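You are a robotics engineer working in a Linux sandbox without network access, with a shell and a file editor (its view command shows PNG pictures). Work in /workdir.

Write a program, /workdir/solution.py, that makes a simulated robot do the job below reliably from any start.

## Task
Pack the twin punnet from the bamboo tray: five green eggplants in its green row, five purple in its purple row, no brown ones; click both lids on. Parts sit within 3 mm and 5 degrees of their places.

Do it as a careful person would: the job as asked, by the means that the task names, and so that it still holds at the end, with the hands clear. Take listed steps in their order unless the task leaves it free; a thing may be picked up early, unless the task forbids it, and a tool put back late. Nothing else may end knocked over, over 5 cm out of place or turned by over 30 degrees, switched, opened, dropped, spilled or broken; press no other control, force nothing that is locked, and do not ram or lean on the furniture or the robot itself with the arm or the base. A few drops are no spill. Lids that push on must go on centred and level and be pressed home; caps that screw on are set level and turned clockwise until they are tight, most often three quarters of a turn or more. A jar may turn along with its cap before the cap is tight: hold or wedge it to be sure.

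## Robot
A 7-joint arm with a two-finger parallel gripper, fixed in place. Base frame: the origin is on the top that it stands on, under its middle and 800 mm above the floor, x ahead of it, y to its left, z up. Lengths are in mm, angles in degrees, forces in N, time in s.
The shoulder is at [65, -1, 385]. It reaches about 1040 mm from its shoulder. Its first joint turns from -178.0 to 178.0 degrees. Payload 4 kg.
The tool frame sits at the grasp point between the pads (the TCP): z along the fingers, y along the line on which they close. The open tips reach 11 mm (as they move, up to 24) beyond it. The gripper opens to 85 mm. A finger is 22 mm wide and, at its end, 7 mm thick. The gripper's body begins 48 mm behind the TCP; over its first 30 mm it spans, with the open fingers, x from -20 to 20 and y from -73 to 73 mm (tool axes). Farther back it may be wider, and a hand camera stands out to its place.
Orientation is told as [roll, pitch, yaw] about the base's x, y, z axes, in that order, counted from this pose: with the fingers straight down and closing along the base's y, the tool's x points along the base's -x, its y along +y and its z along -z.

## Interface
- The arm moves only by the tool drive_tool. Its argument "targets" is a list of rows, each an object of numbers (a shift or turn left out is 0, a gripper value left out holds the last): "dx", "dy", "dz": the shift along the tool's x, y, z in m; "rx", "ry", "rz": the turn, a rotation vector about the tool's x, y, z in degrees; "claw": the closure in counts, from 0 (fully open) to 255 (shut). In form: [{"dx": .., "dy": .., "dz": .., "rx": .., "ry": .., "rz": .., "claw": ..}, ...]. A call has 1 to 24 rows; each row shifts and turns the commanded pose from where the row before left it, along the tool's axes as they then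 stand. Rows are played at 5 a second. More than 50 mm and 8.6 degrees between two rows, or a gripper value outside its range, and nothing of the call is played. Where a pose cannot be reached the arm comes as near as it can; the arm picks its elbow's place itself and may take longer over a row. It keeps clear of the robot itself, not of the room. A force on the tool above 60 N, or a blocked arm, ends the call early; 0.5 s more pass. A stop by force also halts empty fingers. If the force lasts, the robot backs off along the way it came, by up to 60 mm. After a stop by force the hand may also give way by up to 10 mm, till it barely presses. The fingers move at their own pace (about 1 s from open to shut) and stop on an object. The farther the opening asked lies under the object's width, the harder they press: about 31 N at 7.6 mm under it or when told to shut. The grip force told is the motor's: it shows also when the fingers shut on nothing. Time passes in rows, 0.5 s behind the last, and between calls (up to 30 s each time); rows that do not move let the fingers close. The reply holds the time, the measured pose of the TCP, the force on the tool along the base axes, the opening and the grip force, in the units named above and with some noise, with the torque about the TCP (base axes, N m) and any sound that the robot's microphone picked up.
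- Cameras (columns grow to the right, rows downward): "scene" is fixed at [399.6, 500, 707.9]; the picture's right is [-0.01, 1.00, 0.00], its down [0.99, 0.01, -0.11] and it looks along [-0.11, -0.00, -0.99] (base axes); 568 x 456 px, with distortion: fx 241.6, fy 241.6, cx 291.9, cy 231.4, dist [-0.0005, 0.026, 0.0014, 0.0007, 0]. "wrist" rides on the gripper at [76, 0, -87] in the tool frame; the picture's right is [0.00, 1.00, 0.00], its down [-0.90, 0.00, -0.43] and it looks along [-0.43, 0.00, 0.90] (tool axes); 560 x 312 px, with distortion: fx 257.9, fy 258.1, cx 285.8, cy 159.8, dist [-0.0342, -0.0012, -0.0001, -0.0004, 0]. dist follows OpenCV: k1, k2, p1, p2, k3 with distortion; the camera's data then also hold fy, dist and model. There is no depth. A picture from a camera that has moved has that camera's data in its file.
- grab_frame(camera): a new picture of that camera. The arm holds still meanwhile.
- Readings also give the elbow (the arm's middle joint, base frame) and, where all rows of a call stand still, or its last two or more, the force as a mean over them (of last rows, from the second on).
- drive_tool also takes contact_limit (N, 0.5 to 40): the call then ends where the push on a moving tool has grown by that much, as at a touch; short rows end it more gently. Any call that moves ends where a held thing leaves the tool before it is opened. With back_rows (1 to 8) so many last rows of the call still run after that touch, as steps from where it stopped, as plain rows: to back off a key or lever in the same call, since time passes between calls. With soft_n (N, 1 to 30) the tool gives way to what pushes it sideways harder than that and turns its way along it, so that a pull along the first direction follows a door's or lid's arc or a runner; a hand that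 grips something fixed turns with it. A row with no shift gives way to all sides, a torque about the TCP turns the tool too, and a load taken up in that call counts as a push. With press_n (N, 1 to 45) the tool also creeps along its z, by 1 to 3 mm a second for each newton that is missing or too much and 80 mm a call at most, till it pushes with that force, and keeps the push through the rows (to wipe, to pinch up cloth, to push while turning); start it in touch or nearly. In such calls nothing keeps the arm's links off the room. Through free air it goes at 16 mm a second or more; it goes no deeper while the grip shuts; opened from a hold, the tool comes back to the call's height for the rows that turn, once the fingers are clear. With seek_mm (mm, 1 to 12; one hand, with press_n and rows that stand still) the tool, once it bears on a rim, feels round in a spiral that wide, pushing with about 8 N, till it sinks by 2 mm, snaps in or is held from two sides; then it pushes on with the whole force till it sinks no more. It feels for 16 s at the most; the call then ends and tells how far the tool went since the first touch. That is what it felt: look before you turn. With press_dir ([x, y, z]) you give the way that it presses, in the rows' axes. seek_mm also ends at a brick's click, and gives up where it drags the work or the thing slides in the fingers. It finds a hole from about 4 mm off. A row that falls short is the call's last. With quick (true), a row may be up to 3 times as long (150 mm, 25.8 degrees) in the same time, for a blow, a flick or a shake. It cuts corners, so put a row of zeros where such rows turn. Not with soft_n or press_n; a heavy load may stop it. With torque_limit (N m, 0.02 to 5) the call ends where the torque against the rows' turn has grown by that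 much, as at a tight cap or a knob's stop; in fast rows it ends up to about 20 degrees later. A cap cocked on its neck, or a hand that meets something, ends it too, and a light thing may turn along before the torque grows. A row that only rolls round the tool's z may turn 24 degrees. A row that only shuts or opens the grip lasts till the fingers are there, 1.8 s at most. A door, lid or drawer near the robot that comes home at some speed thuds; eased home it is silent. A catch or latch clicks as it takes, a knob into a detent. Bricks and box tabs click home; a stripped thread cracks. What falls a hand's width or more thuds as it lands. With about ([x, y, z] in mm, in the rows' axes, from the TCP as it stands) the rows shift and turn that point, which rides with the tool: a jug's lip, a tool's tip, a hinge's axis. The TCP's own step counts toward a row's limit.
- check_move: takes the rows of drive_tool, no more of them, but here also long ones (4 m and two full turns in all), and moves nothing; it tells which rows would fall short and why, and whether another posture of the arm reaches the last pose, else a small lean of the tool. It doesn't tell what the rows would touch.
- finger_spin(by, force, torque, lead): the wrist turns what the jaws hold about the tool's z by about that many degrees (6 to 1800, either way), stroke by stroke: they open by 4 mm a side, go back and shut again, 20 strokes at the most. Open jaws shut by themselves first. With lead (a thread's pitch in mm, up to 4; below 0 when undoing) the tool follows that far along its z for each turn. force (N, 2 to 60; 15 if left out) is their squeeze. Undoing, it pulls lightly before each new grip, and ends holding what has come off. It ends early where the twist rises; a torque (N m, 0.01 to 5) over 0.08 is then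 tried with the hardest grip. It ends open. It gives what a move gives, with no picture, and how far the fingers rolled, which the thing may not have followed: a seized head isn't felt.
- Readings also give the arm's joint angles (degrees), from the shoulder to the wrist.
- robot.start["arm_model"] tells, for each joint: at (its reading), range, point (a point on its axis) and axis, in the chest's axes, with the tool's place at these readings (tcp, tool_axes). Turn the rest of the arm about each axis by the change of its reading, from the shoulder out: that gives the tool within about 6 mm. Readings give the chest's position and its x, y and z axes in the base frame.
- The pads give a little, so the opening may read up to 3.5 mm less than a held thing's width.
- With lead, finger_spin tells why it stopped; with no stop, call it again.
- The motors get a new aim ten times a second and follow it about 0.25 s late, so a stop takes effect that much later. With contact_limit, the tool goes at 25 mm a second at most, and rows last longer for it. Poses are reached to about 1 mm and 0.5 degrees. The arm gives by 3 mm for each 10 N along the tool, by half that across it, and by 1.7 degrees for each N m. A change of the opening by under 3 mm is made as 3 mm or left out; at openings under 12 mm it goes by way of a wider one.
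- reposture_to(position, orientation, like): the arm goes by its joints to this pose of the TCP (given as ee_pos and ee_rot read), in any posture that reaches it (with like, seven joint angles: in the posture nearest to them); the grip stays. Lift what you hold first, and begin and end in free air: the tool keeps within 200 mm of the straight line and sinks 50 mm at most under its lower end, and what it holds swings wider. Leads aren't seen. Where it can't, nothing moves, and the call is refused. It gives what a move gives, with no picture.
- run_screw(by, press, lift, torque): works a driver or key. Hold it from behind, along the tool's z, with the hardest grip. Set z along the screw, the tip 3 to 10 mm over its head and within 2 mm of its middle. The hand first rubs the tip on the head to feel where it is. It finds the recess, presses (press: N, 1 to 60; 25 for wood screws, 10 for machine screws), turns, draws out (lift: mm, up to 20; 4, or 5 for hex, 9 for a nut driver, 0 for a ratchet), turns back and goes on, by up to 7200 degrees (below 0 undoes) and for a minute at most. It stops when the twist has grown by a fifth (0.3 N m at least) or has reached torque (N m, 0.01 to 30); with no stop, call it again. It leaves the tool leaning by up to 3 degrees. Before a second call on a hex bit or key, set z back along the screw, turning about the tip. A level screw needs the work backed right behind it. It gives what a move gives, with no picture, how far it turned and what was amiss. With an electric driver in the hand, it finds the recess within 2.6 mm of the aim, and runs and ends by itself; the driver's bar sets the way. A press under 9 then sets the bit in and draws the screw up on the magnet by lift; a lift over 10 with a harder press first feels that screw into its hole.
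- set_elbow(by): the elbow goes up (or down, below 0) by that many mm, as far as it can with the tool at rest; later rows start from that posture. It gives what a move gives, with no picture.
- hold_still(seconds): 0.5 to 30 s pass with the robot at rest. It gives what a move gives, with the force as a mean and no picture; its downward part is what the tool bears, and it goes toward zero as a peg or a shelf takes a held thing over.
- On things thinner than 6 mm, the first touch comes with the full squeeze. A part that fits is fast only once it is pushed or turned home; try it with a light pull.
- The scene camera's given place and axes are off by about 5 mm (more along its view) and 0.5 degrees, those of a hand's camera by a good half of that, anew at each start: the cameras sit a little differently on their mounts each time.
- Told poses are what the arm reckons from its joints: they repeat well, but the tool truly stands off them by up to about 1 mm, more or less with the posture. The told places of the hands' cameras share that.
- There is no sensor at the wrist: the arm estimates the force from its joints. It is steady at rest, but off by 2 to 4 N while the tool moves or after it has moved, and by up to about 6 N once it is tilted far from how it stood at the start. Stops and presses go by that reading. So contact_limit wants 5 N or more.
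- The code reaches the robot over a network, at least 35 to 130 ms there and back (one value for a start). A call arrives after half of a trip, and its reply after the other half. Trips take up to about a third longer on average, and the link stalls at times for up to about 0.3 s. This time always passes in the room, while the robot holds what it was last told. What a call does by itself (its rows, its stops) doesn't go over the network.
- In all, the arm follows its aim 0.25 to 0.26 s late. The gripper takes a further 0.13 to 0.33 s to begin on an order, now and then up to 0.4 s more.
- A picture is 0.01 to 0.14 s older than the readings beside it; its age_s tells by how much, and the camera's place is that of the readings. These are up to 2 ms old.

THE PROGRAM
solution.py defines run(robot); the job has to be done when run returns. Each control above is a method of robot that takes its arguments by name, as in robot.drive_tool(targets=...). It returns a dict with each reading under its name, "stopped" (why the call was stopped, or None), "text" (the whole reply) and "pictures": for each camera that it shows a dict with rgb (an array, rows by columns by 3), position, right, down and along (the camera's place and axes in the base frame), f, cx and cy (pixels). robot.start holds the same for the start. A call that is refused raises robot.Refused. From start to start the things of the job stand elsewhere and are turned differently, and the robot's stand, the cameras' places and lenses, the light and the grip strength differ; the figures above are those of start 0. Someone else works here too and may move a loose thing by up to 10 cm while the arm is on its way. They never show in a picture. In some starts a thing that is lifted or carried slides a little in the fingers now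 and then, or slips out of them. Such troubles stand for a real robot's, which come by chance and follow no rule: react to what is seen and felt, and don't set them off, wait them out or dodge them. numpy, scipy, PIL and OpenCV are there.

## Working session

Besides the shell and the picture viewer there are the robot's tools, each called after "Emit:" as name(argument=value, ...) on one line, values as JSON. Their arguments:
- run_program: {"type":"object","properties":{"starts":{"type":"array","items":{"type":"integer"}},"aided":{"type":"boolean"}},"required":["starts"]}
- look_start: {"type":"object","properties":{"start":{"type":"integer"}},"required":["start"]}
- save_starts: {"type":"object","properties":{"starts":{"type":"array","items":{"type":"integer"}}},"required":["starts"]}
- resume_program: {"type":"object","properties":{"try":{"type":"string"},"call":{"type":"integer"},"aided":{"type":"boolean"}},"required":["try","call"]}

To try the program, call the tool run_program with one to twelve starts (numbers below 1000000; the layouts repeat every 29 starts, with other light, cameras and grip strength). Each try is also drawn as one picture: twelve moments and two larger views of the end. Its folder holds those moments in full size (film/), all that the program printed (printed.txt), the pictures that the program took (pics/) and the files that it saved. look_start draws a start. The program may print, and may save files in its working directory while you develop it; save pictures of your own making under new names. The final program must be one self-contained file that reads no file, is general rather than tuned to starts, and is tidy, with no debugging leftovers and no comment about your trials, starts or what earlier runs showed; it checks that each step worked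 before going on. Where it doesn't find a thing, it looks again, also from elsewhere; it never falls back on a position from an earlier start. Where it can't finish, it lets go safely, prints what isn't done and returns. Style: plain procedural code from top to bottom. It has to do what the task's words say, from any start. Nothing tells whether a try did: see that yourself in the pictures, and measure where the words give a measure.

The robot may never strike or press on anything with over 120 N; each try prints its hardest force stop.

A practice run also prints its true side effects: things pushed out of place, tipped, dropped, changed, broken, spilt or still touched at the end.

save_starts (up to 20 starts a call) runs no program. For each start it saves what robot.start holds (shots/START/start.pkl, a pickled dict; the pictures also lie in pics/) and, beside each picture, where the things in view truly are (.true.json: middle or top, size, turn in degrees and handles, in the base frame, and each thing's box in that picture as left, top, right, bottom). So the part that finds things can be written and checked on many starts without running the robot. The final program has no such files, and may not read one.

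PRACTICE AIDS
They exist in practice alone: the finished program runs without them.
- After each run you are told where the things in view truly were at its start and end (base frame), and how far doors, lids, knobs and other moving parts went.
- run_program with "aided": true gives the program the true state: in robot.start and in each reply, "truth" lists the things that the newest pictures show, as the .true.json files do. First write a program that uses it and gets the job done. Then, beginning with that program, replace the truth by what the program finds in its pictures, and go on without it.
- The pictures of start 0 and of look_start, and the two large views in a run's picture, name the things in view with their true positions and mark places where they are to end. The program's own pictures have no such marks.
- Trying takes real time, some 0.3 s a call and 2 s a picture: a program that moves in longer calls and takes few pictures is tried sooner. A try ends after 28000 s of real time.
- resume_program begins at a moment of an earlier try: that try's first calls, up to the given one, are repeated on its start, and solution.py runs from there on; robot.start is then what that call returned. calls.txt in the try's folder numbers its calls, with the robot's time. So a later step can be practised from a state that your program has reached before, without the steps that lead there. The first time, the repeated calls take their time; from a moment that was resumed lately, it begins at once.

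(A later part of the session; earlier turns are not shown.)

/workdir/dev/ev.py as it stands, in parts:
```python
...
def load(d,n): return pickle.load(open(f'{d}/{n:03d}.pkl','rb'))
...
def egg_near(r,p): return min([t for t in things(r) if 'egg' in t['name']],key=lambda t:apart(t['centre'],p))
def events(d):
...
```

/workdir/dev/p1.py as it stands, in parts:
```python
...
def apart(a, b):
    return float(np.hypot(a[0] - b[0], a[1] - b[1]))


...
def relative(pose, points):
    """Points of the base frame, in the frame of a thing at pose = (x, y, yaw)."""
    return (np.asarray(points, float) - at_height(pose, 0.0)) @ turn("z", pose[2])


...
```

Emit:
run_program(starts=[13,2,101,102,103,104,105,106,107,108], aided=true)

```text
start 13: the program ran to its end; ended at 344 s after 288 calls; force stops 0; side effects: none; picture: runs/013_start13/film.png
truly, at the start (base frame, mm): trimmed eggplant middle [561.0, 568.0, 24.0], turned 15.0 degrees; trimmed eggplant middle [524.0, 527.0, 24.0], turned 155.0 degrees; trimmed eggplant middle [488.0, 483.0, 24.0], turned -19.0 degrees; trimmed eggplant middle [569.0, 489.0, 24.0], turned 50.0 degrees; trimmed eggplant middle [531.0, 446.0, 24.0], turned 42.0 degrees; trimmed eggplant middle [655.0, 492.0, 24.0], turned -100.0 degrees; trimmed eggplant middle [615.0, 450.0, 24.0], turned -46.0 degrees; trimmed eggplant middle [576.0, 403.0, 24.0], turned 127.0 degrees; trimmed eggplant middle [656.0, 412.0, 24.0], turned -160.0 degrees; trimmed eggplant middle [619.0, 368.0, 24.0], turned -134.0 degrees; punnet lid middle [325.0, 282.0, 21.0], turned -131.0 degrees; punnet lid middle [217.0, 215.0, 21.0], turned -111.0 degrees; scale bowl middle [693.0, -99.0, 212.0], turned -135.0 degrees; dial scale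 middle [693.0, -99.0, 83.0], turned -135.0 degrees; zero screw middle [635.0, -157.0, 110.0], turned to 0.0 degrees (shut -150.0, open 150.0); red carrier bag middle [843.0, 168.0, 22.0]
truly, at the end (base frame, mm): trimmed eggplant middle [374.0, 449.0, 31.0], turned 102.0 degrees; trimmed eggplant middle [392.0, 345.0, 31.0], turned 155.0 degrees; trimmed eggplant middle [495.0, 328.0, 31.0], turned -19.0 degrees; trimmed eggplant middle [361.0, 376.0, 31.0], turned 50.0 degrees; trimmed eggplant middle [465.0, 361.0, 31.0], turned 42.0 degrees; trimmed eggplant middle [330.0, 405.0, 31.0], turned -4.0 degrees; trimmed eggplant middle [434.0, 390.0, 31.0], turned -46.0 degrees; trimmed eggplant middle [451.0, 286.0, 31.0], turned 127.0 degrees; trimmed eggplant middle [404.0, 419.0, 31.0], turned -59.0 degrees; trimmed eggplant middle [421.0, 316.0, 31.0], turned -133.0 degrees; punnet lid middle [436.0, 390.0, 39.0], turned -135.0 degrees; punnet lid middle [392.0, 346.0, 39.0], turned -135.0 degrees; twin punnet middle [414.0, 368.0, 18.0], turned -135.0 degrees; bamboo tray middle [591.0, 468.0, 8.0], turned -131.0 degrees; spoiled eggplant middle [609.0, 532.0, 24.0], turned 148.0 degrees; spoiled eggplant middle [695.0, 454.0, 24.0], turned 177.0 degrees
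truly, parts that move: zero screw turns from -150 (shut) to 150 (open) degrees: 0 at the start, 0 to 0 on the way, 0 at the end

start 2: the program ran to its end; ended at 332 s after 286 calls; force stops 0; side effects: none; picture: runs/013_start2/film.png
truly, at the start (base frame, mm): trimmed eggplant middle [767.0, 55.0, 24.0], turned -39.0 degrees; trimmed eggplant middle [712.0, 61.0, 24.0], turned 101.0 degrees; trimmed eggplant middle [655.0, 64.0, 24.0], turned -74.0 degrees; trimmed eggplant middle [708.0, 2.0, 24.0], turned -5.0 degrees; trimmed eggplant middle [650.0, 7.0, 24.0], turned -13.0 degrees; trimmed eggplant middle [760.0, -66.0, 24.0], turned -154.0 degrees; trimmed eggplant middle [703.0, -58.0, 24.0], turned -101.0 degrees; trimmed eggplant middle [641.0, -54.0, 24.0], turned 73.0 degrees; trimmed eggplant middle [695.0, -114.0, 24.0], turned 146.0 degrees; trimmed eggplant middle [639.0, -109.0, 24.0], turned 172.0 degrees; punnet lid middle [372.0, -58.0, 21.0], turned 180.0 degrees; punnet lid middle [273.0, -47.0, 21.0], turned 174.0 degrees; twin punnet middle [503.0, -33.0, 18.0], turned 180.0 degrees; spoiled eggplant middle [753.0, -121.0, 24.0], turned 123.0 degrees; bamboo tray middle [703.0, -29.0, 8.0], turned 175.0 degrees; spoiled eggplant middle [766.0, -5.0, 24.0], turned 94.0 degrees
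truly, at the end (base frame, mm): trimmed eggplant middle [533.0, 52.0, 31.0], turned -38.0 degrees; trimmed eggplant middle [472.0, 10.0, 31.0], turned 101.0 degrees; trimmed eggplant middle [536.0, -77.0, 31.0], turned -75.0 degrees; trimmed eggplant middle [473.0, -33.0, 31.0], turned -5.0 degrees; trimmed eggplant middle [534.0, -119.0, 31.0], turned -13.0 degrees; trimmed eggplant middle [472.0, 53.0, 31.0], turned -154.0 degrees; trimmed eggplant middle [535.0, 10.0, 31.0], turned -101.0 degrees; trimmed eggplant middle [471.0, -76.0, 31.0], turned 73.0 degrees; trimmed eggplant middle [534.0, -33.0, 31.0], turned 146.0 degrees; trimmed eggplant middle [472.0, -118.0, 31.0], turned 172.0 degrees; punnet lid middle [535.0, -33.0, 39.0], turned 180.0 degrees; punnet lid middle [473.0, -33.0, 39.0], turned 180.0 degrees; twin punnet middle [504.0, -33.0, 18.0], turned 180.0 degrees; bamboo tray middle [703.0, -29.0, 8.0], turned 175.0 degrees; spoiled eggplant middle [753.0, -121.0, 24.0], turned 123.0 degrees; spoiled eggplant middle [766.0, -5.0, 24.0], turned 94.0 degrees

start 101: the program ran to its end; ended at 361 s after 302 calls; force stops 0; side effects: none; picture: runs/013_start101/film.png
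truly, at the start (base frame, mm): trimmed eggplant middle [776.0, 120.0, 24.0], turned -36.0 degrees; trimmed eggplant middle [721.0, 123.0, 24.0], turned 103.0 degrees; trimmed eggplant middle [664.0, 124.0, 24.0], turned -71.0 degrees; trimmed eggplant middle [720.0, 64.0, 24.0], turned -2.0 degrees; trimmed eggplant middle [662.0, 67.0, 24.0], turned -10.0 degrees; trimmed eggplant middle [774.0, -2.0, 24.0], turned -151.0 degrees; trimmed eggplant middle [717.0, 4.0, 24.0], turned -98.0 degrees; trimmed eggplant middle [655.0, 5.0, 24.0], turned 76.0 degrees; trimmed eggplant middle [712.0, -52.0, 24.0], turned 149.0 degrees; trimmed eggplant middle [655.0, -50.0, 24.0], turned 175.0 degrees; punnet lid middle [365.0, 95.0, 21.0], turned -180.0 degrees; punnet lid middle [250.0, 31.0, 21.0], turned 180.0 degrees; twin punnet middle [503.0, 67.0, 18.0], turned 180.0 degrees
truly, at the end (base frame, mm): trimmed eggplant middle [535.0, 151.0, 31.0], turned 44.0 degrees; trimmed eggplant middle [474.0, 109.0, 31.0], turned 103.0 degrees; trimmed eggplant middle [535.0, 24.0, 31.0], turned -70.0 degrees; trimmed eggplant middle [474.0, 67.0, 31.0], turned -2.0 degrees; trimmed eggplant middle [535.0, -18.0, 31.0], turned -10.0 degrees; trimmed eggplant middle [472.0, 152.0, 31.0], turned -151.0 degrees; trimmed eggplant middle [535.0, 109.0, 31.0], turned -99.0 degrees; trimmed eggplant middle [473.0, -19.0, 31.0], turned 76.0 degrees; trimmed eggplant middle [535.0, 66.0, 31.0], turned 149.0 degrees; trimmed eggplant middle [473.0, 25.0, 31.0], turned 175.0 degrees; punnet lid middle [534.0, 67.0, 39.0], turned 180.0 degrees; punnet lid middle [250.0, 31.0, 21.0], turned 180.0 degrees; twin punnet middle [503.0, 67.0, 18.0], turned 180.0 degrees
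Stopped: a lid could not be put on
Not done: the purple row's lid is not clicked on.

start 102: the program ran to its end; ended at 358 s after 288 calls; force stops 0; side effects: none; picture: runs/013_start102/film.png
truly, at the start (base frame, mm): trimmed eggplant middle [527.0, 545.0, 24.0], turned 11.0 degrees; trimmed eggplant middle [488.0, 506.0, 24.0], turned 151.0 degrees; trimmed eggplant middle [448.0, 465.0, 24.0], turned -23.0 degrees; trimmed eggplant middle [530.0, 465.0, 24.0], turned 46.0 degrees; trimmed eggplant middle [489.0, 424.0, 24.0], turned 38.0 degrees; trimmed eggplant middle [616.0, 462.0, 24.0], turned -103.0 degrees; trimmed eggplant middle [573.0, 423.0, 24.0], turned -50.0 degrees; trimmed eggplant middle [530.0, 378.0, 24.0], turned 124.0 degrees; trimmed eggplant middle [611.0, 382.0, 24.0], turned -164.0 degrees; trimmed eggplant middle [571.0, 341.0, 24.0], turned -137.0 degrees; punnet lid middle [297.0, 227.0, 21.0], turned -137.0 degrees; punnet lid middle [213.0, 180.0, 21.0], turned -135.0 degrees; twin punnet middle [379.0, 332.0, 18.0], turned -135.0 degrees; bamboo tray middle [551.0, 442.0, 8.0], turned -135.0 degrees; spoiled eggplant middle [653.0, 421.0, 24.0], turned 173.0 degrees; spoiled eggplant middle [572.0, 505.0, 24.0], turned 144.0 degrees
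truly, at the end (base frame, mm): trimmed eggplant middle [340.0, 416.0, 31.0], turned 97.0 degrees; trimmed eggplant middle [357.0, 311.0, 31.0], turned 152.0 degrees; trimmed eggplant middle [461.0, 295.0, 31.0], turned -23.0 degrees; trimmed eggplant middle [328.0, 342.0, 31.0], turned 46.0 degrees; trimmed eggplant middle [431.0, 325.0, 31.0], turned 37.0 degrees; trimmed eggplant middle [297.0, 370.0, 31.0], turned -8.0 degrees; trimmed eggplant middle [372.0, 386.0, 31.0], turned -50.0 degrees; trimmed eggplant middle [418.0, 252.0, 31.0], turned 123.0 degrees; trimmed eggplant middle [400.0, 355.0, 31.0], turned -164.0 degrees; trimmed eggplant middle [387.0, 282.0, 31.0], turned -137.0 degrees; punnet lid middle [401.0, 355.0, 39.0], turned -135.0 degrees; punnet lid middle [357.0, 311.0, 39.0], turned -135.0 degrees; twin punnet middle [379.0, 333.0, 18.0], turned -135.0 degrees; bamboo tray middle [551.0, 442.0, 8.0], turned -135.0 degrees; spoiled eggplant middle [572.0, 505.0, 24.0], turned 144.0 degrees; spoiled eggplant middle [653.0, 421.0, 24.0], turned 173.0 degrees

start 103: the program ran to its end; ended at 370 s after 293 calls; force stops 0; side effects: none; picture: runs/013_start103/film.png
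truly, at the start (base frame, mm): trimmed eggplant middle [761.0, 74.0, 24.0], turned -31.0 degrees; trimmed eggplant middle [706.0, 72.0, 24.0], turned 109.0 degrees; trimmed eggplant middle [649.0, 68.0, 24.0], turned -66.0 degrees; trimmed eggplant middle [710.0, 13.0, 24.0], turned 3.0 degrees; trimmed eggplant middle [652.0, 11.0, 24.0], turned -5.0 degrees; trimmed eggplant middle [770.0, -47.0, 24.0], turned -146.0 degrees; trimmed eggplant middle [712.0, -47.0, 24.0], turned -93.0 degrees; trimmed eggplant middle [651.0, -51.0, 24.0], turned 81.0 degrees; trimmed eggplant middle [713.0, -103.0, 24.0], turned 154.0 degrees; trimmed eggplant middle [656.0, -106.0, 24.0], turned 180.0 degrees; punnet lid middle [364.0, -81.0, 21.0], turned -180.0 degrees; punnet lid middle [265.0, -37.0, 21.0], turned -176.0 degrees; twin punnet middle [503.0, -33.0, 18.0], turned 180.0 degrees; bamboo tray middle [709.0, -18.0, 8.0], turned -178.0 degrees; spoiled eggplant middle [770.0, -103.0, 24.0], turned 131.0 degrees; spoiled eggplant middle [768.0, 14.0, 24.0], turned 102.0 degrees
truly, at the end (base frame, mm): trimmed eggplant middle [533.0, 52.0, 31.0], turned -31.0 degrees; trimmed eggplant middle [471.0, -34.0, 31.0], turned 109.0 degrees; trimmed eggplant middle [532.0, -119.0, 31.0], turned -66.0 degrees; trimmed eggplant middle [472.0, 9.0, 31.0], turned 3.0 degrees; trimmed eggplant middle [534.0, -77.0, 31.0], turned -5.0 degrees; trimmed eggplant middle [472.0, 52.0, 31.0], turned -146.0 degrees; trimmed eggplant middle [534.0, -33.0, 31.0], turned -93.0 degrees; trimmed eggplant middle [471.0, -118.0, 31.0], turned 80.0 degrees; trimmed eggplant middle [534.0, 10.0, 31.0], turned 155.0 degrees; trimmed eggplant middle [471.0, -76.0, 31.0], turned 180.0 degrees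; punnet lid middle [533.0, -33.0, 39.0], turned -180.0 degrees; punnet lid middle [471.0, -33.0, 39.0], turned 180.0 degrees; twin punnet middle [502.0, -33.0, 18.0], turned 180.0 degrees; bamboo tray middle [709.0, -18.0, 8.0], turned -178.0 degrees; spoiled eggplant middle [768.0, 14.0, 24.0], turned 102.0 degrees; spoiled eggplant middle [770.0, -103.0, 24.0], turned 131.0 degrees

start 104: the program ran to its end; ended at 381 s after 326 calls; force stops 0; side effects: none; picture: runs/013_start104/film.png
truly, at the start (base frame, mm): trimmed eggplant middle [494.0, 526.0, 24.0], turned 11.0 degrees; trimmed eggplant middle [454.0, 488.0, 24.0], turned 150.0 degrees; trimmed eggplant middle [414.0, 448.0, 24.0], turned -24.0 degrees; trimmed eggplant middle [496.0, 447.0, 24.0], turned 45.0 degrees; trimmed eggplant middle [455.0, 406.0, 24.0], turned 37.0 degrees; trimmed eggplant middle [582.0, 442.0, 24.0], turned -104.0 degrees; trimmed eggplant middle [538.0, 404.0, 24.0], turned -51.0 degrees; trimmed eggplant middle [495.0, 360.0, 24.0], turned 123.0 degrees; trimmed eggplant middle [576.0, 362.0, 24.0], turned -164.0 degrees; trimmed eggplant middle [536.0, 322.0, 24.0], turned -138.0 degrees; punnet lid middle [259.0, 211.0, 21.0], turned -139.0 degrees; punnet lid middle [206.0, 86.0, 21.0], turned -112.0 degrees; scale bowl middle [622.0, -170.0, 212.0], turned -135.0 degrees; scale needle middle [573.0, -120.0, 94.0], turned to -0.0 degrees (shut -60.0, open 410.0); dial scale cradle middle [622.0, -170.0, 185.0], slid to -0.0 (shut -2.0, open 16.0); dial scale middle [622.0, -169.0, 83.0], turned -135.0 degrees
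truly, at the end (base frame, mm): trimmed eggplant middle [308.0, 380.0, 31.0], turned 11.0 degrees; trimmed eggplant middle [324.0, 276.0, 31.0], turned 150.0 degrees; trimmed eggplant middle [398.0, 290.0, 31.0], turned -24.0 degrees; trimmed eggplant middle [294.0, 305.0, 31.0], turned 45.0 degrees; trimmed eggplant middle [427.0, 260.0, 31.0], turned 38.0 degrees; trimmed eggplant middle [263.0, 336.0, 31.0], turned -104.0 degrees; trimmed eggplant middle [337.0, 350.0, 31.0], turned -51.0 degrees; trimmed eggplant middle [382.0, 215.0, 31.0], turned 122.0 degrees; trimmed eggplant middle [366.0, 321.0, 31.0], turned -164.0 degrees; trimmed eggplant middle [353.0, 246.0, 31.0], turned -139.0 degrees; punnet lid middle [366.0, 320.0, 39.0], turned -135.0 degrees; punnet lid middle [322.0, 276.0, 39.0], turned -135.0 degrees; twin punnet middle [344.0, 298.0, 18.0], turned -135.0 degrees; bamboo tray middle [517.0, 423.0, 8.0], turned -136.0 degrees; spoiled eggplant middle [539.0, 486.0, 24.0], turned 144.0 degrees; spoiled eggplant middle [619.0, 401.0, 24.0], turned 173.0 degrees
truly, parts that move: scale needle turns from -60 (shut) to 410 (open) degrees: -0 at the start, -0 to -0 on the way, -0 at the end; dial scale cradle slides from -2 (shut) to 16 (open) mm: -0 at the start, -0 to -0 on the way, -0 at the end

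start 105: the program ran to its end; ended at 416 s after 349 calls; force stops 0; side effects: none; picture: runs/013_start105/film.png
truly, at the start (base frame, mm): trimmed eggplant middle [433.0, 543.0, 24.0], turned 11.0 degrees; trimmed eggplant middle [393.0, 505.0, 24.0], turned 151.0 degrees; trimmed eggplant middle [354.0, 464.0, 24.0], turned -23.0 degrees; trimmed eggplant middle [436.0, 464.0, 24.0], turned 46.0 degrees; trimmed eggplant middle [395.0, 423.0, 24.0], turned 38.0 degrees; trimmed eggplant middle [522.0, 461.0, 24.0], turned -103.0 degrees; trimmed eggplant middle [479.0, 422.0, 24.0], turned -50.0 degrees; trimmed eggplant middle [436.0, 377.0, 24.0], turned 124.0 degrees; trimmed eggplant middle [517.0, 380.0, 24.0], turned -164.0 degrees; trimmed eggplant middle [477.0, 340.0, 24.0], turned -137.0 degrees; punnet lid middle [249.0, 211.0, 21.0], turned -141.0 degrees; punnet lid middle [219.0, 116.0, 21.0], turned -136.0 degrees; twin punnet middle [344.0, 297.0, 18.0], turned -135.0 degrees; bamboo tray middle [457.0, 441.0, 8.0], turned -135.0 degrees; spoiled eggplant middle [478.0, 504.0, 24.0], turned 144.0 degrees
truly, at the end (base frame, mm): trimmed eggplant middle [305.0, 381.0, 31.0], turned 11.0 degrees; trimmed eggplant middle [322.0, 277.0, 31.0], turned 151.0 degrees; trimmed eggplant middle [426.0, 260.0, 31.0], turned -24.0 degrees; trimmed eggplant middle [293.0, 306.0, 31.0], turned 45.0 degrees; trimmed eggplant middle [396.0, 290.0, 31.0], turned 38.0 degrees; trimmed eggplant middle [261.0, 337.0, 31.0], turned -104.0 degrees; trimmed eggplant middle [337.0, 351.0, 31.0], turned -51.0 degrees; trimmed eggplant middle [382.0, 216.0, 31.0], turned 123.0 degrees; trimmed eggplant middle [365.0, 322.0, 31.0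], turned -163.0 degrees; trimmed eggplant middle [352.0, 247.0, 31.0], turned -137.0 degrees; punnet lid middle [366.0, 320.0, 39.0], turned -135.0 degrees; punnet lid middle [322.0, 276.0, 39.0], turned -135.0 degrees; twin punnet middle [344.0, 298.0, 18.0], turned -135.0 degrees; bamboo tray middle [457.0, 441.0, 8.0], turned -135.0 degrees; spoiled eggplant middle [478.0, 504.0, 24.0], turned 144.0 degrees; spoiled eggplant middle [559.0, 420.0, 24.0], turned 173.0 degrees
truly, parts that move: scale needle turns from -60 (shut) to 410 (open) degrees: -0 at the start, -0 to -0 on the way, -0 at the end

start 106: the program ran to its end; ended at 346 s after 286 calls; force stops 0; side effects: none; picture: runs/013_start106/film.png
truly, at the start (base frame, mm): trimmed eggplant middle [506.0, 542.0, 24.0], turned 15.0 degrees; trimmed eggplant middle [469.0, 501.0, 24.0], turned 155.0 degrees; trimmed eggplant middle [433.0, 457.0, 24.0], turned -19.0 degrees; trimmed eggplant middle [514.0, 464.0, 24.0], turned 50.0 degrees; trimmed eggplant middle [476.0, 420.0, 24.0], turned 42.0 degrees; trimmed eggplant middle [600.0, 466.0, 24.0], turned -99.0 degrees; trimmed eggplant middle [560.0, 424.0, 24.0], turned -46.0 degrees; trimmed eggplant middle [521.0, 377.0, 24.0], turned 128.0 degrees; trimmed eggplant middle [601.0, 386.0, 24.0], turned -160.0 degrees; trimmed eggplant middle [564.0, 343.0, 24.0], turned -133.0 degrees; punnet lid middle [267.0, 256.0, 21.0], turned -132.0 degrees; punnet lid middle [240.0, 142.0, 21.0], turned -128.0 degrees
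truly, at the end (base frame, mm): trimmed eggplant middle [340.0, 415.0, 31.0], turned 16.0 degrees; trimmed eggplant middle [357.0, 313.0, 31.0], turned 155.0 degrees; trimmed eggplant middle [461.0, 295.0, 31.0], turned -19.0 degrees; trimmed eggplant middle [327.0, 342.0, 31.0], turned 50.0 degrees; trimmed eggplant middle [432.0, 326.0, 31.0], turned 42.0 degrees; trimmed eggplant middle [295.0, 372.0, 31.0], turned -99.0 degrees; trimmed eggplant middle [401.0, 357.0, 31.0], turned -46.0 degrees; trimmed eggplant middle [417.0, 251.0, 31.0], turned 127.0 degrees; trimmed eggplant middle [370.0, 386.0, 31.0], turned -159.0 degrees; trimmed eggplant middle [386.0, 281.0, 31.0], turned -133.0 degrees; punnet lid middle [401.0, 355.0, 39.0], turned -135.0 degrees; punnet lid middle [357.0, 311.0, 39.0], turned -135.0 degrees; twin punnet middle [379.0, 333.0, 18.0], turned -135.0 degrees; bamboo tray middle [537.0, 442.0, 8.0], turned -131.0 degrees; spoiled eggplant middle [554.0, 506.0, 24.0], turned 148.0 degrees; spoiled eggplant middle [640.0, 428.0, 24.0], turned 177.0 degrees
truly, parts that move: scale needle turns from -60 (shut) to 410 (open) degrees: -0 at the start, -0 to -0 on the way, -0 at the end

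start 107: the program ran to its end; ended at 341 s after 290 calls; force stops 0; side effects: none; picture: runs/013_start107/film.png
truly, at the start (base frame, mm): trimmed eggplant middle [524.0, 550.0, 24.0], turned 14.0 degrees; trimmed eggplant middle [486.0, 510.0, 24.0], turned 154.0 degrees; trimmed eggplant middle [449.0, 467.0, 24.0], turned -21.0 degrees; trimmed eggplant middle [530.0, 471.0, 24.0], turned 48.0 degrees; trimmed eggplant middle [491.0, 429.0, 24.0], turned 40.0 degrees; trimmed eggplant middle [616.0, 472.0, 24.0], turned -101.0 degrees; trimmed eggplant middle [575.0, 431.0, 24.0], turned -48.0 degrees; trimmed eggplant middle [535.0, 384.0, 24.0], turned 126.0 degrees; trimmed eggplant middle [615.0, 392.0, 24.0], turned -161.0 degrees; trimmed eggplant middle [577.0, 349.0, 24.0], turned -135.0 degrees; punnet lid middle [269.0, 257.0, 21.0], turned 45.0 degrees; punnet lid middle [217.0, 135.0, 21.0], turned -140.0 degrees
truly, at the end (base frame, mm): trimmed eggplant middle [341.0, 415.0, 31.0], turned 99.0 degrees; trimmed eggplant middle [357.0, 311.0, 31.0], turned 154.0 degrees; trimmed eggplant middle [460.0, 294.0, 31.0], turned -21.0 degrees; trimmed eggplant middle [327.0, 341.0, 31.0], turned 48.0 degrees; trimmed eggplant middle [431.0, 324.0, 31.0], turned 40.0 degrees; trimmed eggplant middle [296.0, 369.0, 31.0], turned -7.0 degrees; trimmed eggplant middle [401.0, 356.0, 31.0], turned -48.0 degrees; trimmed eggplant middle [416.0, 251.0, 31.0], turned 126.0 degrees; trimmed eggplant middle [371.0, 385.0, 31.0], turned -161.0 degrees; trimmed eggplant middle [387.0, 281.0, 31.0], turned -135.0 degrees; punnet lid middle [400.0, 354.0, 39.0], turned 45.0 degrees; punnet lid middle [356.0, 311.0, 39.0], turned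 -135.0 degrees; twin punnet middle [378.0, 332.0, 18.0], turned -135.0 degrees; bamboo tray middle [552.0, 449.0, 8.0], turned -132.0 degrees; spoiled eggplant middle [570.0, 513.0, 24.0], turned 147.0 degrees; spoiled eggplant middle [655.0, 433.0, 24.0], turned 176.0 degrees
truly, parts that move: scale needle turns from -60 (shut) to 410 (open) degrees: -0 at the start, -0 to -0 on the way, -0 at the end

start 108: the program ran to its end; ended at 370 s after 304 calls; force stops 0; side effects: none; picture: runs/013_start108/film.png
truly, at the start (base frame, mm): trimmed eggplant middle [761.0, 178.0, 24.0], turned -32.0 degrees; trimmed eggplant middle [706.0, 177.0, 24.0], turned 108.0 degrees; trimmed eggplant middle [649.0, 174.0, 24.0], turned -67.0 degrees; trimmed eggplant middle [709.0, 119.0, 24.0], turned 2.0 degrees; trimmed eggplant middle [651.0, 117.0, 24.0], turned -6.0 degrees; trimmed eggplant middle [768.0, 57.0, 24.0], turned -147.0 degrees; trimmed eggplant middle [710.0, 58.0, 24.0], turned -94.0 degrees; trimmed eggplant middle [649.0, 55.0, 24.0], turned 80.0 degrees; trimmed eggplant middle [710.0, 2.0, 24.0], turned 153.0 degrees; trimmed eggplant middle [653.0, 0.0, 24.0], turned 179.0 degrees; punnet lid middle [383.0, 60.0, 21.0], turned -177.0 degrees; punnet lid middle [271.0, 18.0, 21.0], turned 167.0 degrees; scale bowl middle [370.0, -460.0, 212.0], turned -180.0 degrees; dial scale middle [370.0, -459.0, 83.0], turned -180.0 degrees; red carrier bag middle [665.0, -377.0, 22.0]; zero screw middle [288.0, -460.0, 110.0], turned to 0.0 degrees (shut -150.0, open 150.0)
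truly, at the end (base frame, mm): trimmed eggplant middle [533.0, 151.0, 31.0], turned 45.0 degrees; trimmed eggplant middle [473.0, 68.0, 31.0], turned 108.0 degrees; trimmed eggplant middle [534.0, -19.0, 31.0], turned -67.0 degrees; trimmed eggplant middle [473.0, 110.0, 31.0], turned 3.0 degrees; trimmed eggplant middle [535.0, 25.0, 31.0], turned -6.0 degrees; trimmed eggplant middle [472.0, 152.0, 31.0], turned -147.0 degrees; trimmed eggplant middle [534.0, 110.0, 31.0], turned -94.0 degrees; trimmed eggplant middle [474.0, -19.0, 31.0], turned 80.0 degrees; trimmed eggplant middle [534.0, 68.0, 31.0], turned 155.0 degrees; trimmed eggplant middle [474.0, 26.0, 31.0], turned 177.0 degrees; punnet lid middle [534.0, 67.0, 39.0], turned -180.0 degrees; punnet lid middle [271.0, 18.0, 21.0], turned 167.0 degrees; twin punnet middle [503.0, 67.0, 18.0], turned -180.0 degrees
truly, parts that move: zero screw turns from -150 (shut) to 150 (open) degrees: 0 at the start, 0 to 0 on the way, 0 at the end
Stopped: a lid could not be put on
Not done: the purple row's lid is not clicked on.
```

```bash
cd /workdir; python3 dev/sum.py 013
```

```text
2 eggs 10 grips 10 !! 0 lids U (-90,20,0) U held 4 ['snap', 'snap'] left 0  L0/39/0 L0/39/0 E10 2.1 t12 
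13 eggs 10 grips 11 !! 0 lids U U held 4 ['snap', 'snap'] left 0  L0/39/0 L0/39/0 E10 2.3 t3 
101 eggs 10 grips 10 !! 0 lids U (-270,25,0) (-270,25,0) (-270,25,0) (-270,25,0) (-270,25,0) (-270,25,0) (-270,25,0) (-270,25,0) held 2 ['snap'] left 0  L0/39/0 L225/21/0 E10 2.1 t3 Stopped: a lid could not be put on|Not done: the purple row's lid is not clicked on.
102 eggs 10 grips 10 !! 0 lids U (-270,15,0) U held 4 ['snap', 'snap'] left 0  L0/39/0 L0/39/0 E10 1.5 t3 
103 eggs 10 grips 10 !! 0 lids U (-90,20,0) (-90,40,0) U held 4 ['snap', 'snap'] left 0  L0/39/0 L0/39/0 E10 1.8 t3 
104 eggs 10 grips 12 !! 0 lids U (-90,20,0) U U held 5 ['snap', 'snap'] left 0  L0/39/0 L0/39/0 E10 2.3 t3 
105 eggs 10 grips 14 !! 0 lids U (-90,25,0) U held 5 ['snap', 'snap'] left 0  L0/39/0 L0/39/0 E10 2.3 t3 
106 eggs 10 grips 10 !! 0 lids U (-90,15,0) U held 4 ['snap', 'snap'] left 0  L0/39/0 L0/39/0 E10 2.1 t3 
107 eggs 10 grips 10 !! 0 lids U (-90,30,0) U held 6 ['snap', 'snap'] left 0  L0/39/0 L1/39/0 E10 2.3 t3 
108 eggs 10 grips 10 !! 0 lids U (-270,15,0) (-270,15,0) (-270,15,0) (-270,15,0) (-270,15,0) (-270,15,0) (-270,15,0) (-270,15,0) held 2 ['snap'] left 0  L0/39/0 L207/21/0 E10 2.5 t3 Stopped: a lid could not be put on|Not done: the purple row's lid is not clicked on.
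```

```bash
cd /workdir; for s in 101 108; do echo "-- $s"; awk '/^== lid -1/{n++} n==1' runs/013_start$s/log.txt | cut -c1-170 | head -12; done; for s in 103 104; do echo "-- $s"; awk '/^== lid -1/{n++} n>=1' runs/013_start$s/log.txt | grep -E '^==|^lid seen|gripped|stickers|^!!|stopped' | cut -c1-130 | head -14; done; grep -h 'lid gripped' runs/013*/log.txt | awk '{printf "%s/%s ",$(NF-1),$NF}'
```

```text
-- 101
== lid -1 [249.5  30.8  41. ] (-270, 25, 0)
  move [249.5  39.2 265.7] [ 61.5 -40.9   1.8] [  53.6   -0.6 -115.3] 68.30 [ 0.5  0.2 -2.8] None
  move [249.5  39.2 265.7] [ 61.6 -41.3   3. ] [  53.4   -0.5 -114.6] 68.30 [ 0.6  0.5 -3. ] None
  move [249.5  39.2 265.7] [ 61.9 -41.5   3.6] [  52.6   -0.9 -113.3] 68.30 [ 1.4  0.2 -2. ] None
  move [332.8 -15.3 266.4] [-0.1 -0.1  0.1] [0.3 0.3 0.1] 85.30 [ 1.5  0.4 -1. ] None
  pic 68 call 254 
stickers [([-253.0, -36.0], np.float64(0.99))]
-- 108
== lid -1 [270.4  17.6  41. ] (-270, 15, 0)
  move [271.5  22.6 266.2] [ 43.6 -30.7   2. ] [  37.     1.8 -112.8] 68.00 [-0.9  0.2  1.7] None
  move [271.5  22.6 266.2] [ 42.9 -29.4   2.9] [  35.4    1.7 -109.6] 68.00 [ 1.1 -0.2  1.8] None
  move [271.5  22.6 266.2] [ 42.7 -27.4   4.6] [  32.9    1.4 -102.9] 68.00 [0.6 0.1 1.3] None
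  move [333.3 -15.3 266.4] [ 0.1 -0.3 -0. ] [0.2 0.1 0. ] 84.80 [ 1.6 -0.1  2.3] None
  pic 68 call 256 
stickers [([-233.0, -49.0], np.float64(0.98))]
-- 103
== lid -1 [263.7 -37.1  41. ] (-90, 20, 0)
stickers [([-303.0, 31.0], np.float64(0.98))]
== lid -1 [198.9  -2.2  41. ] (-90, 40, 0)
lid seen [0.1 0.1 0. ] [0.  0.  0.1]
lid gripped [200.  -15.1  46.8] 48.50 3.60
stickers [([-106.0, -30.0], np.float64(0.97))]
== lid -1 [396.  -63.1  41. ] (-90, 0, 0)
lid seen [ 0.2 -0.3  0. ] [ 0.   0.  -0.1]
lid gripped [396.3 -63.5  52.5] 48.50 3.70
  sink 67.70 [471.9 -33.4  83. ] 19.90 [-1.5 -0.1  5. ] 2 stopped in row 11: the force on the tool changed by as much 
-- 104
== lid -1 [206.  86.  41.] (-90, 20, 0)
lid seen [0.5 0.1 0. ] [ 0.  0. -0.]
lid gripped [212.8  83.4  50. ] 48.40 2.60
stickers [([-105.0, -29.0], np.float64(0.99))]
== lid -1 [290.2 202.5  41. ] (-90, 0, 0)
stickers [([-116.0, 31.0], np.float64(0.99))]
== lid -1 [240.1 237.5  41. ] (-90, 0, 0)
lid seen [-0.3 -0.3  0. ] [ 0.   0.  -0.2]
lid gripped [239.6 237.3  51.6] 48.40 3.40
  sink 67.70 [322.4 276.   83.3] 19.90 [1.  0.3 5.5] 2 stopped in row 11: the force on the tool changed by as much 
48.30/3.40 48.70/3.00 48.50/3.40 48.70/3.10 48.50/2.90 48.50/3.60 48.50/3.70 48.40/3.50 48.40/2.60 48.40/3.40 48.30/3.30 49.90/9.20 48.30/4.00 48.50/3.60 48.50/3.10 48.50/2.90 49.00/3.40 49.00/3.30 49.00/2.80 48.40/2.40 46.80/5.40 46.80/7.20 48.30/3.20 48.30/3.30 48.30/3.10 
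```

```bash
cd /workdir; cat > dev/ev6.py <<'E'
from ev import *
A=[]
for d in sorted(glob.glob(f'/workdir/runs/{sys.argv[1]}_start*')):
    o=d.split('start')[-1];g=None
    for tag,n,l in events(d):
        r=load(d,n);p,R=r['ee']
        if not r['truth']: break
        if tag=='grip': t=egg_near(r,p);g=(t['centre']-p)@R;tg=t['tilt']
        if tag=='held':
            t=egg_near(r,p);h=(t['centre']-p)@R
            if np.linalg.norm(h-g)>1.8 or (t['tilt']>5 and tg<5): o+=f" [slide {n} {h-g} t{t['tilt']}]"
        if tag=='check':
            t=egg_near(r,p+60*R[:,0]);rel=relative(r['punnet'],t['centre']);off=rel[:2]-[np.sign(rel[0])*31,np.round(rel[1]/42.5)*42.5]
            v=[float(x) for x in re.findall(r'-?\d[\d.]*',l)]
            if t['tilt']<5: A.append(np.r_[np.sign(rel[0]),v[0],np.array(v[1:3])-off,v[3],v[4]])
            if np.hypot(*v[1:3])>2.3 or t['tilt']>4 or v[3]>7: o+=f" ({n}{'GP'[int(rel[0]<0)]} seen{np.array(v[1:3])} true{off} t{t['tilt']}/{v[3]:.0f})"
    print(o)
A=np.array(A);np.set_printoptions(precision=2)
for c in (1,-1): a=A[A[:,0]==c,1:];print(c,a.mean(0),a.std(0),a.min(0),a.max(0))
E
python3 dev/ev6.py 013; python3 - <<'E'
import sys;sys.path.insert(0,'/workdir/dev')
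from ev import *
d='/workdir/runs/013_start2';last=None
for n in range(10,90):
    try:r=load(d,n)
    except: break
    t=egg_near(r,(535,-76))
    if apart(t['centre'],(535,-76))<8 and (t['centre'],t['tilt'])!=last: last=(t['centre'],t['tilt']);print(n,last,r['ee'][0],r['width'])
E
```

```text
101
102
103
104 [slide 22 [0.  0.4 1.1] t8] (23G seen[1.3 1.9] true[1.5 1.1] t12/13) (26G seen[2.3 0.8] true[ 1.5 -0.3] t3/5)
105 (43P seen[2.5 2.9] true[2.1 1.7] t12/11) (46P seen[ 3.  -0.5] true[ 2.1 -1.1] t3/3) (49P seen[ 1.1 -1.1] true[ 0.7 -1.1] t3/9) [slide 51 [ 0.5  0.9 -0.7] t7] (52P seen[2.6 4.3] true[1.4 2.4] t3/2)
106
107
108
13 (33P seen[-0.3  2.7] true[1.4 2.6] t3/4)
2
1 [0.9  0.06 0.19 3.52 0.86] [0.06 0.55 0.64 0.74 0.06] [ 0.74 -1.39 -1.14  1.98  0.75] [1.   1.21 1.43 5.02 0.96]
-1 [ 0.68 -0.28 -0.17  3.86  0.93] [0.09 0.57 0.74 1.43 0.01] [ 0.47 -1.7  -2.02  1.41  0.89] [0.89 1.16 1.86 8.63 0.95]
27 ([533.0, -76.0, 41.0], 4) [533.1 -74.9  60.4] 31.6
28 ([533.0, -76.0, 31.0], 3) [ 533. -136.  102.] 48.9
64 ([532.0, -76.0, 31.0], 3) [533.6 -33.9  70.2] 52.9
76 ([536.0, -77.0, 31.0], 12) [471.8 -32.8 133.7] 68.3
```

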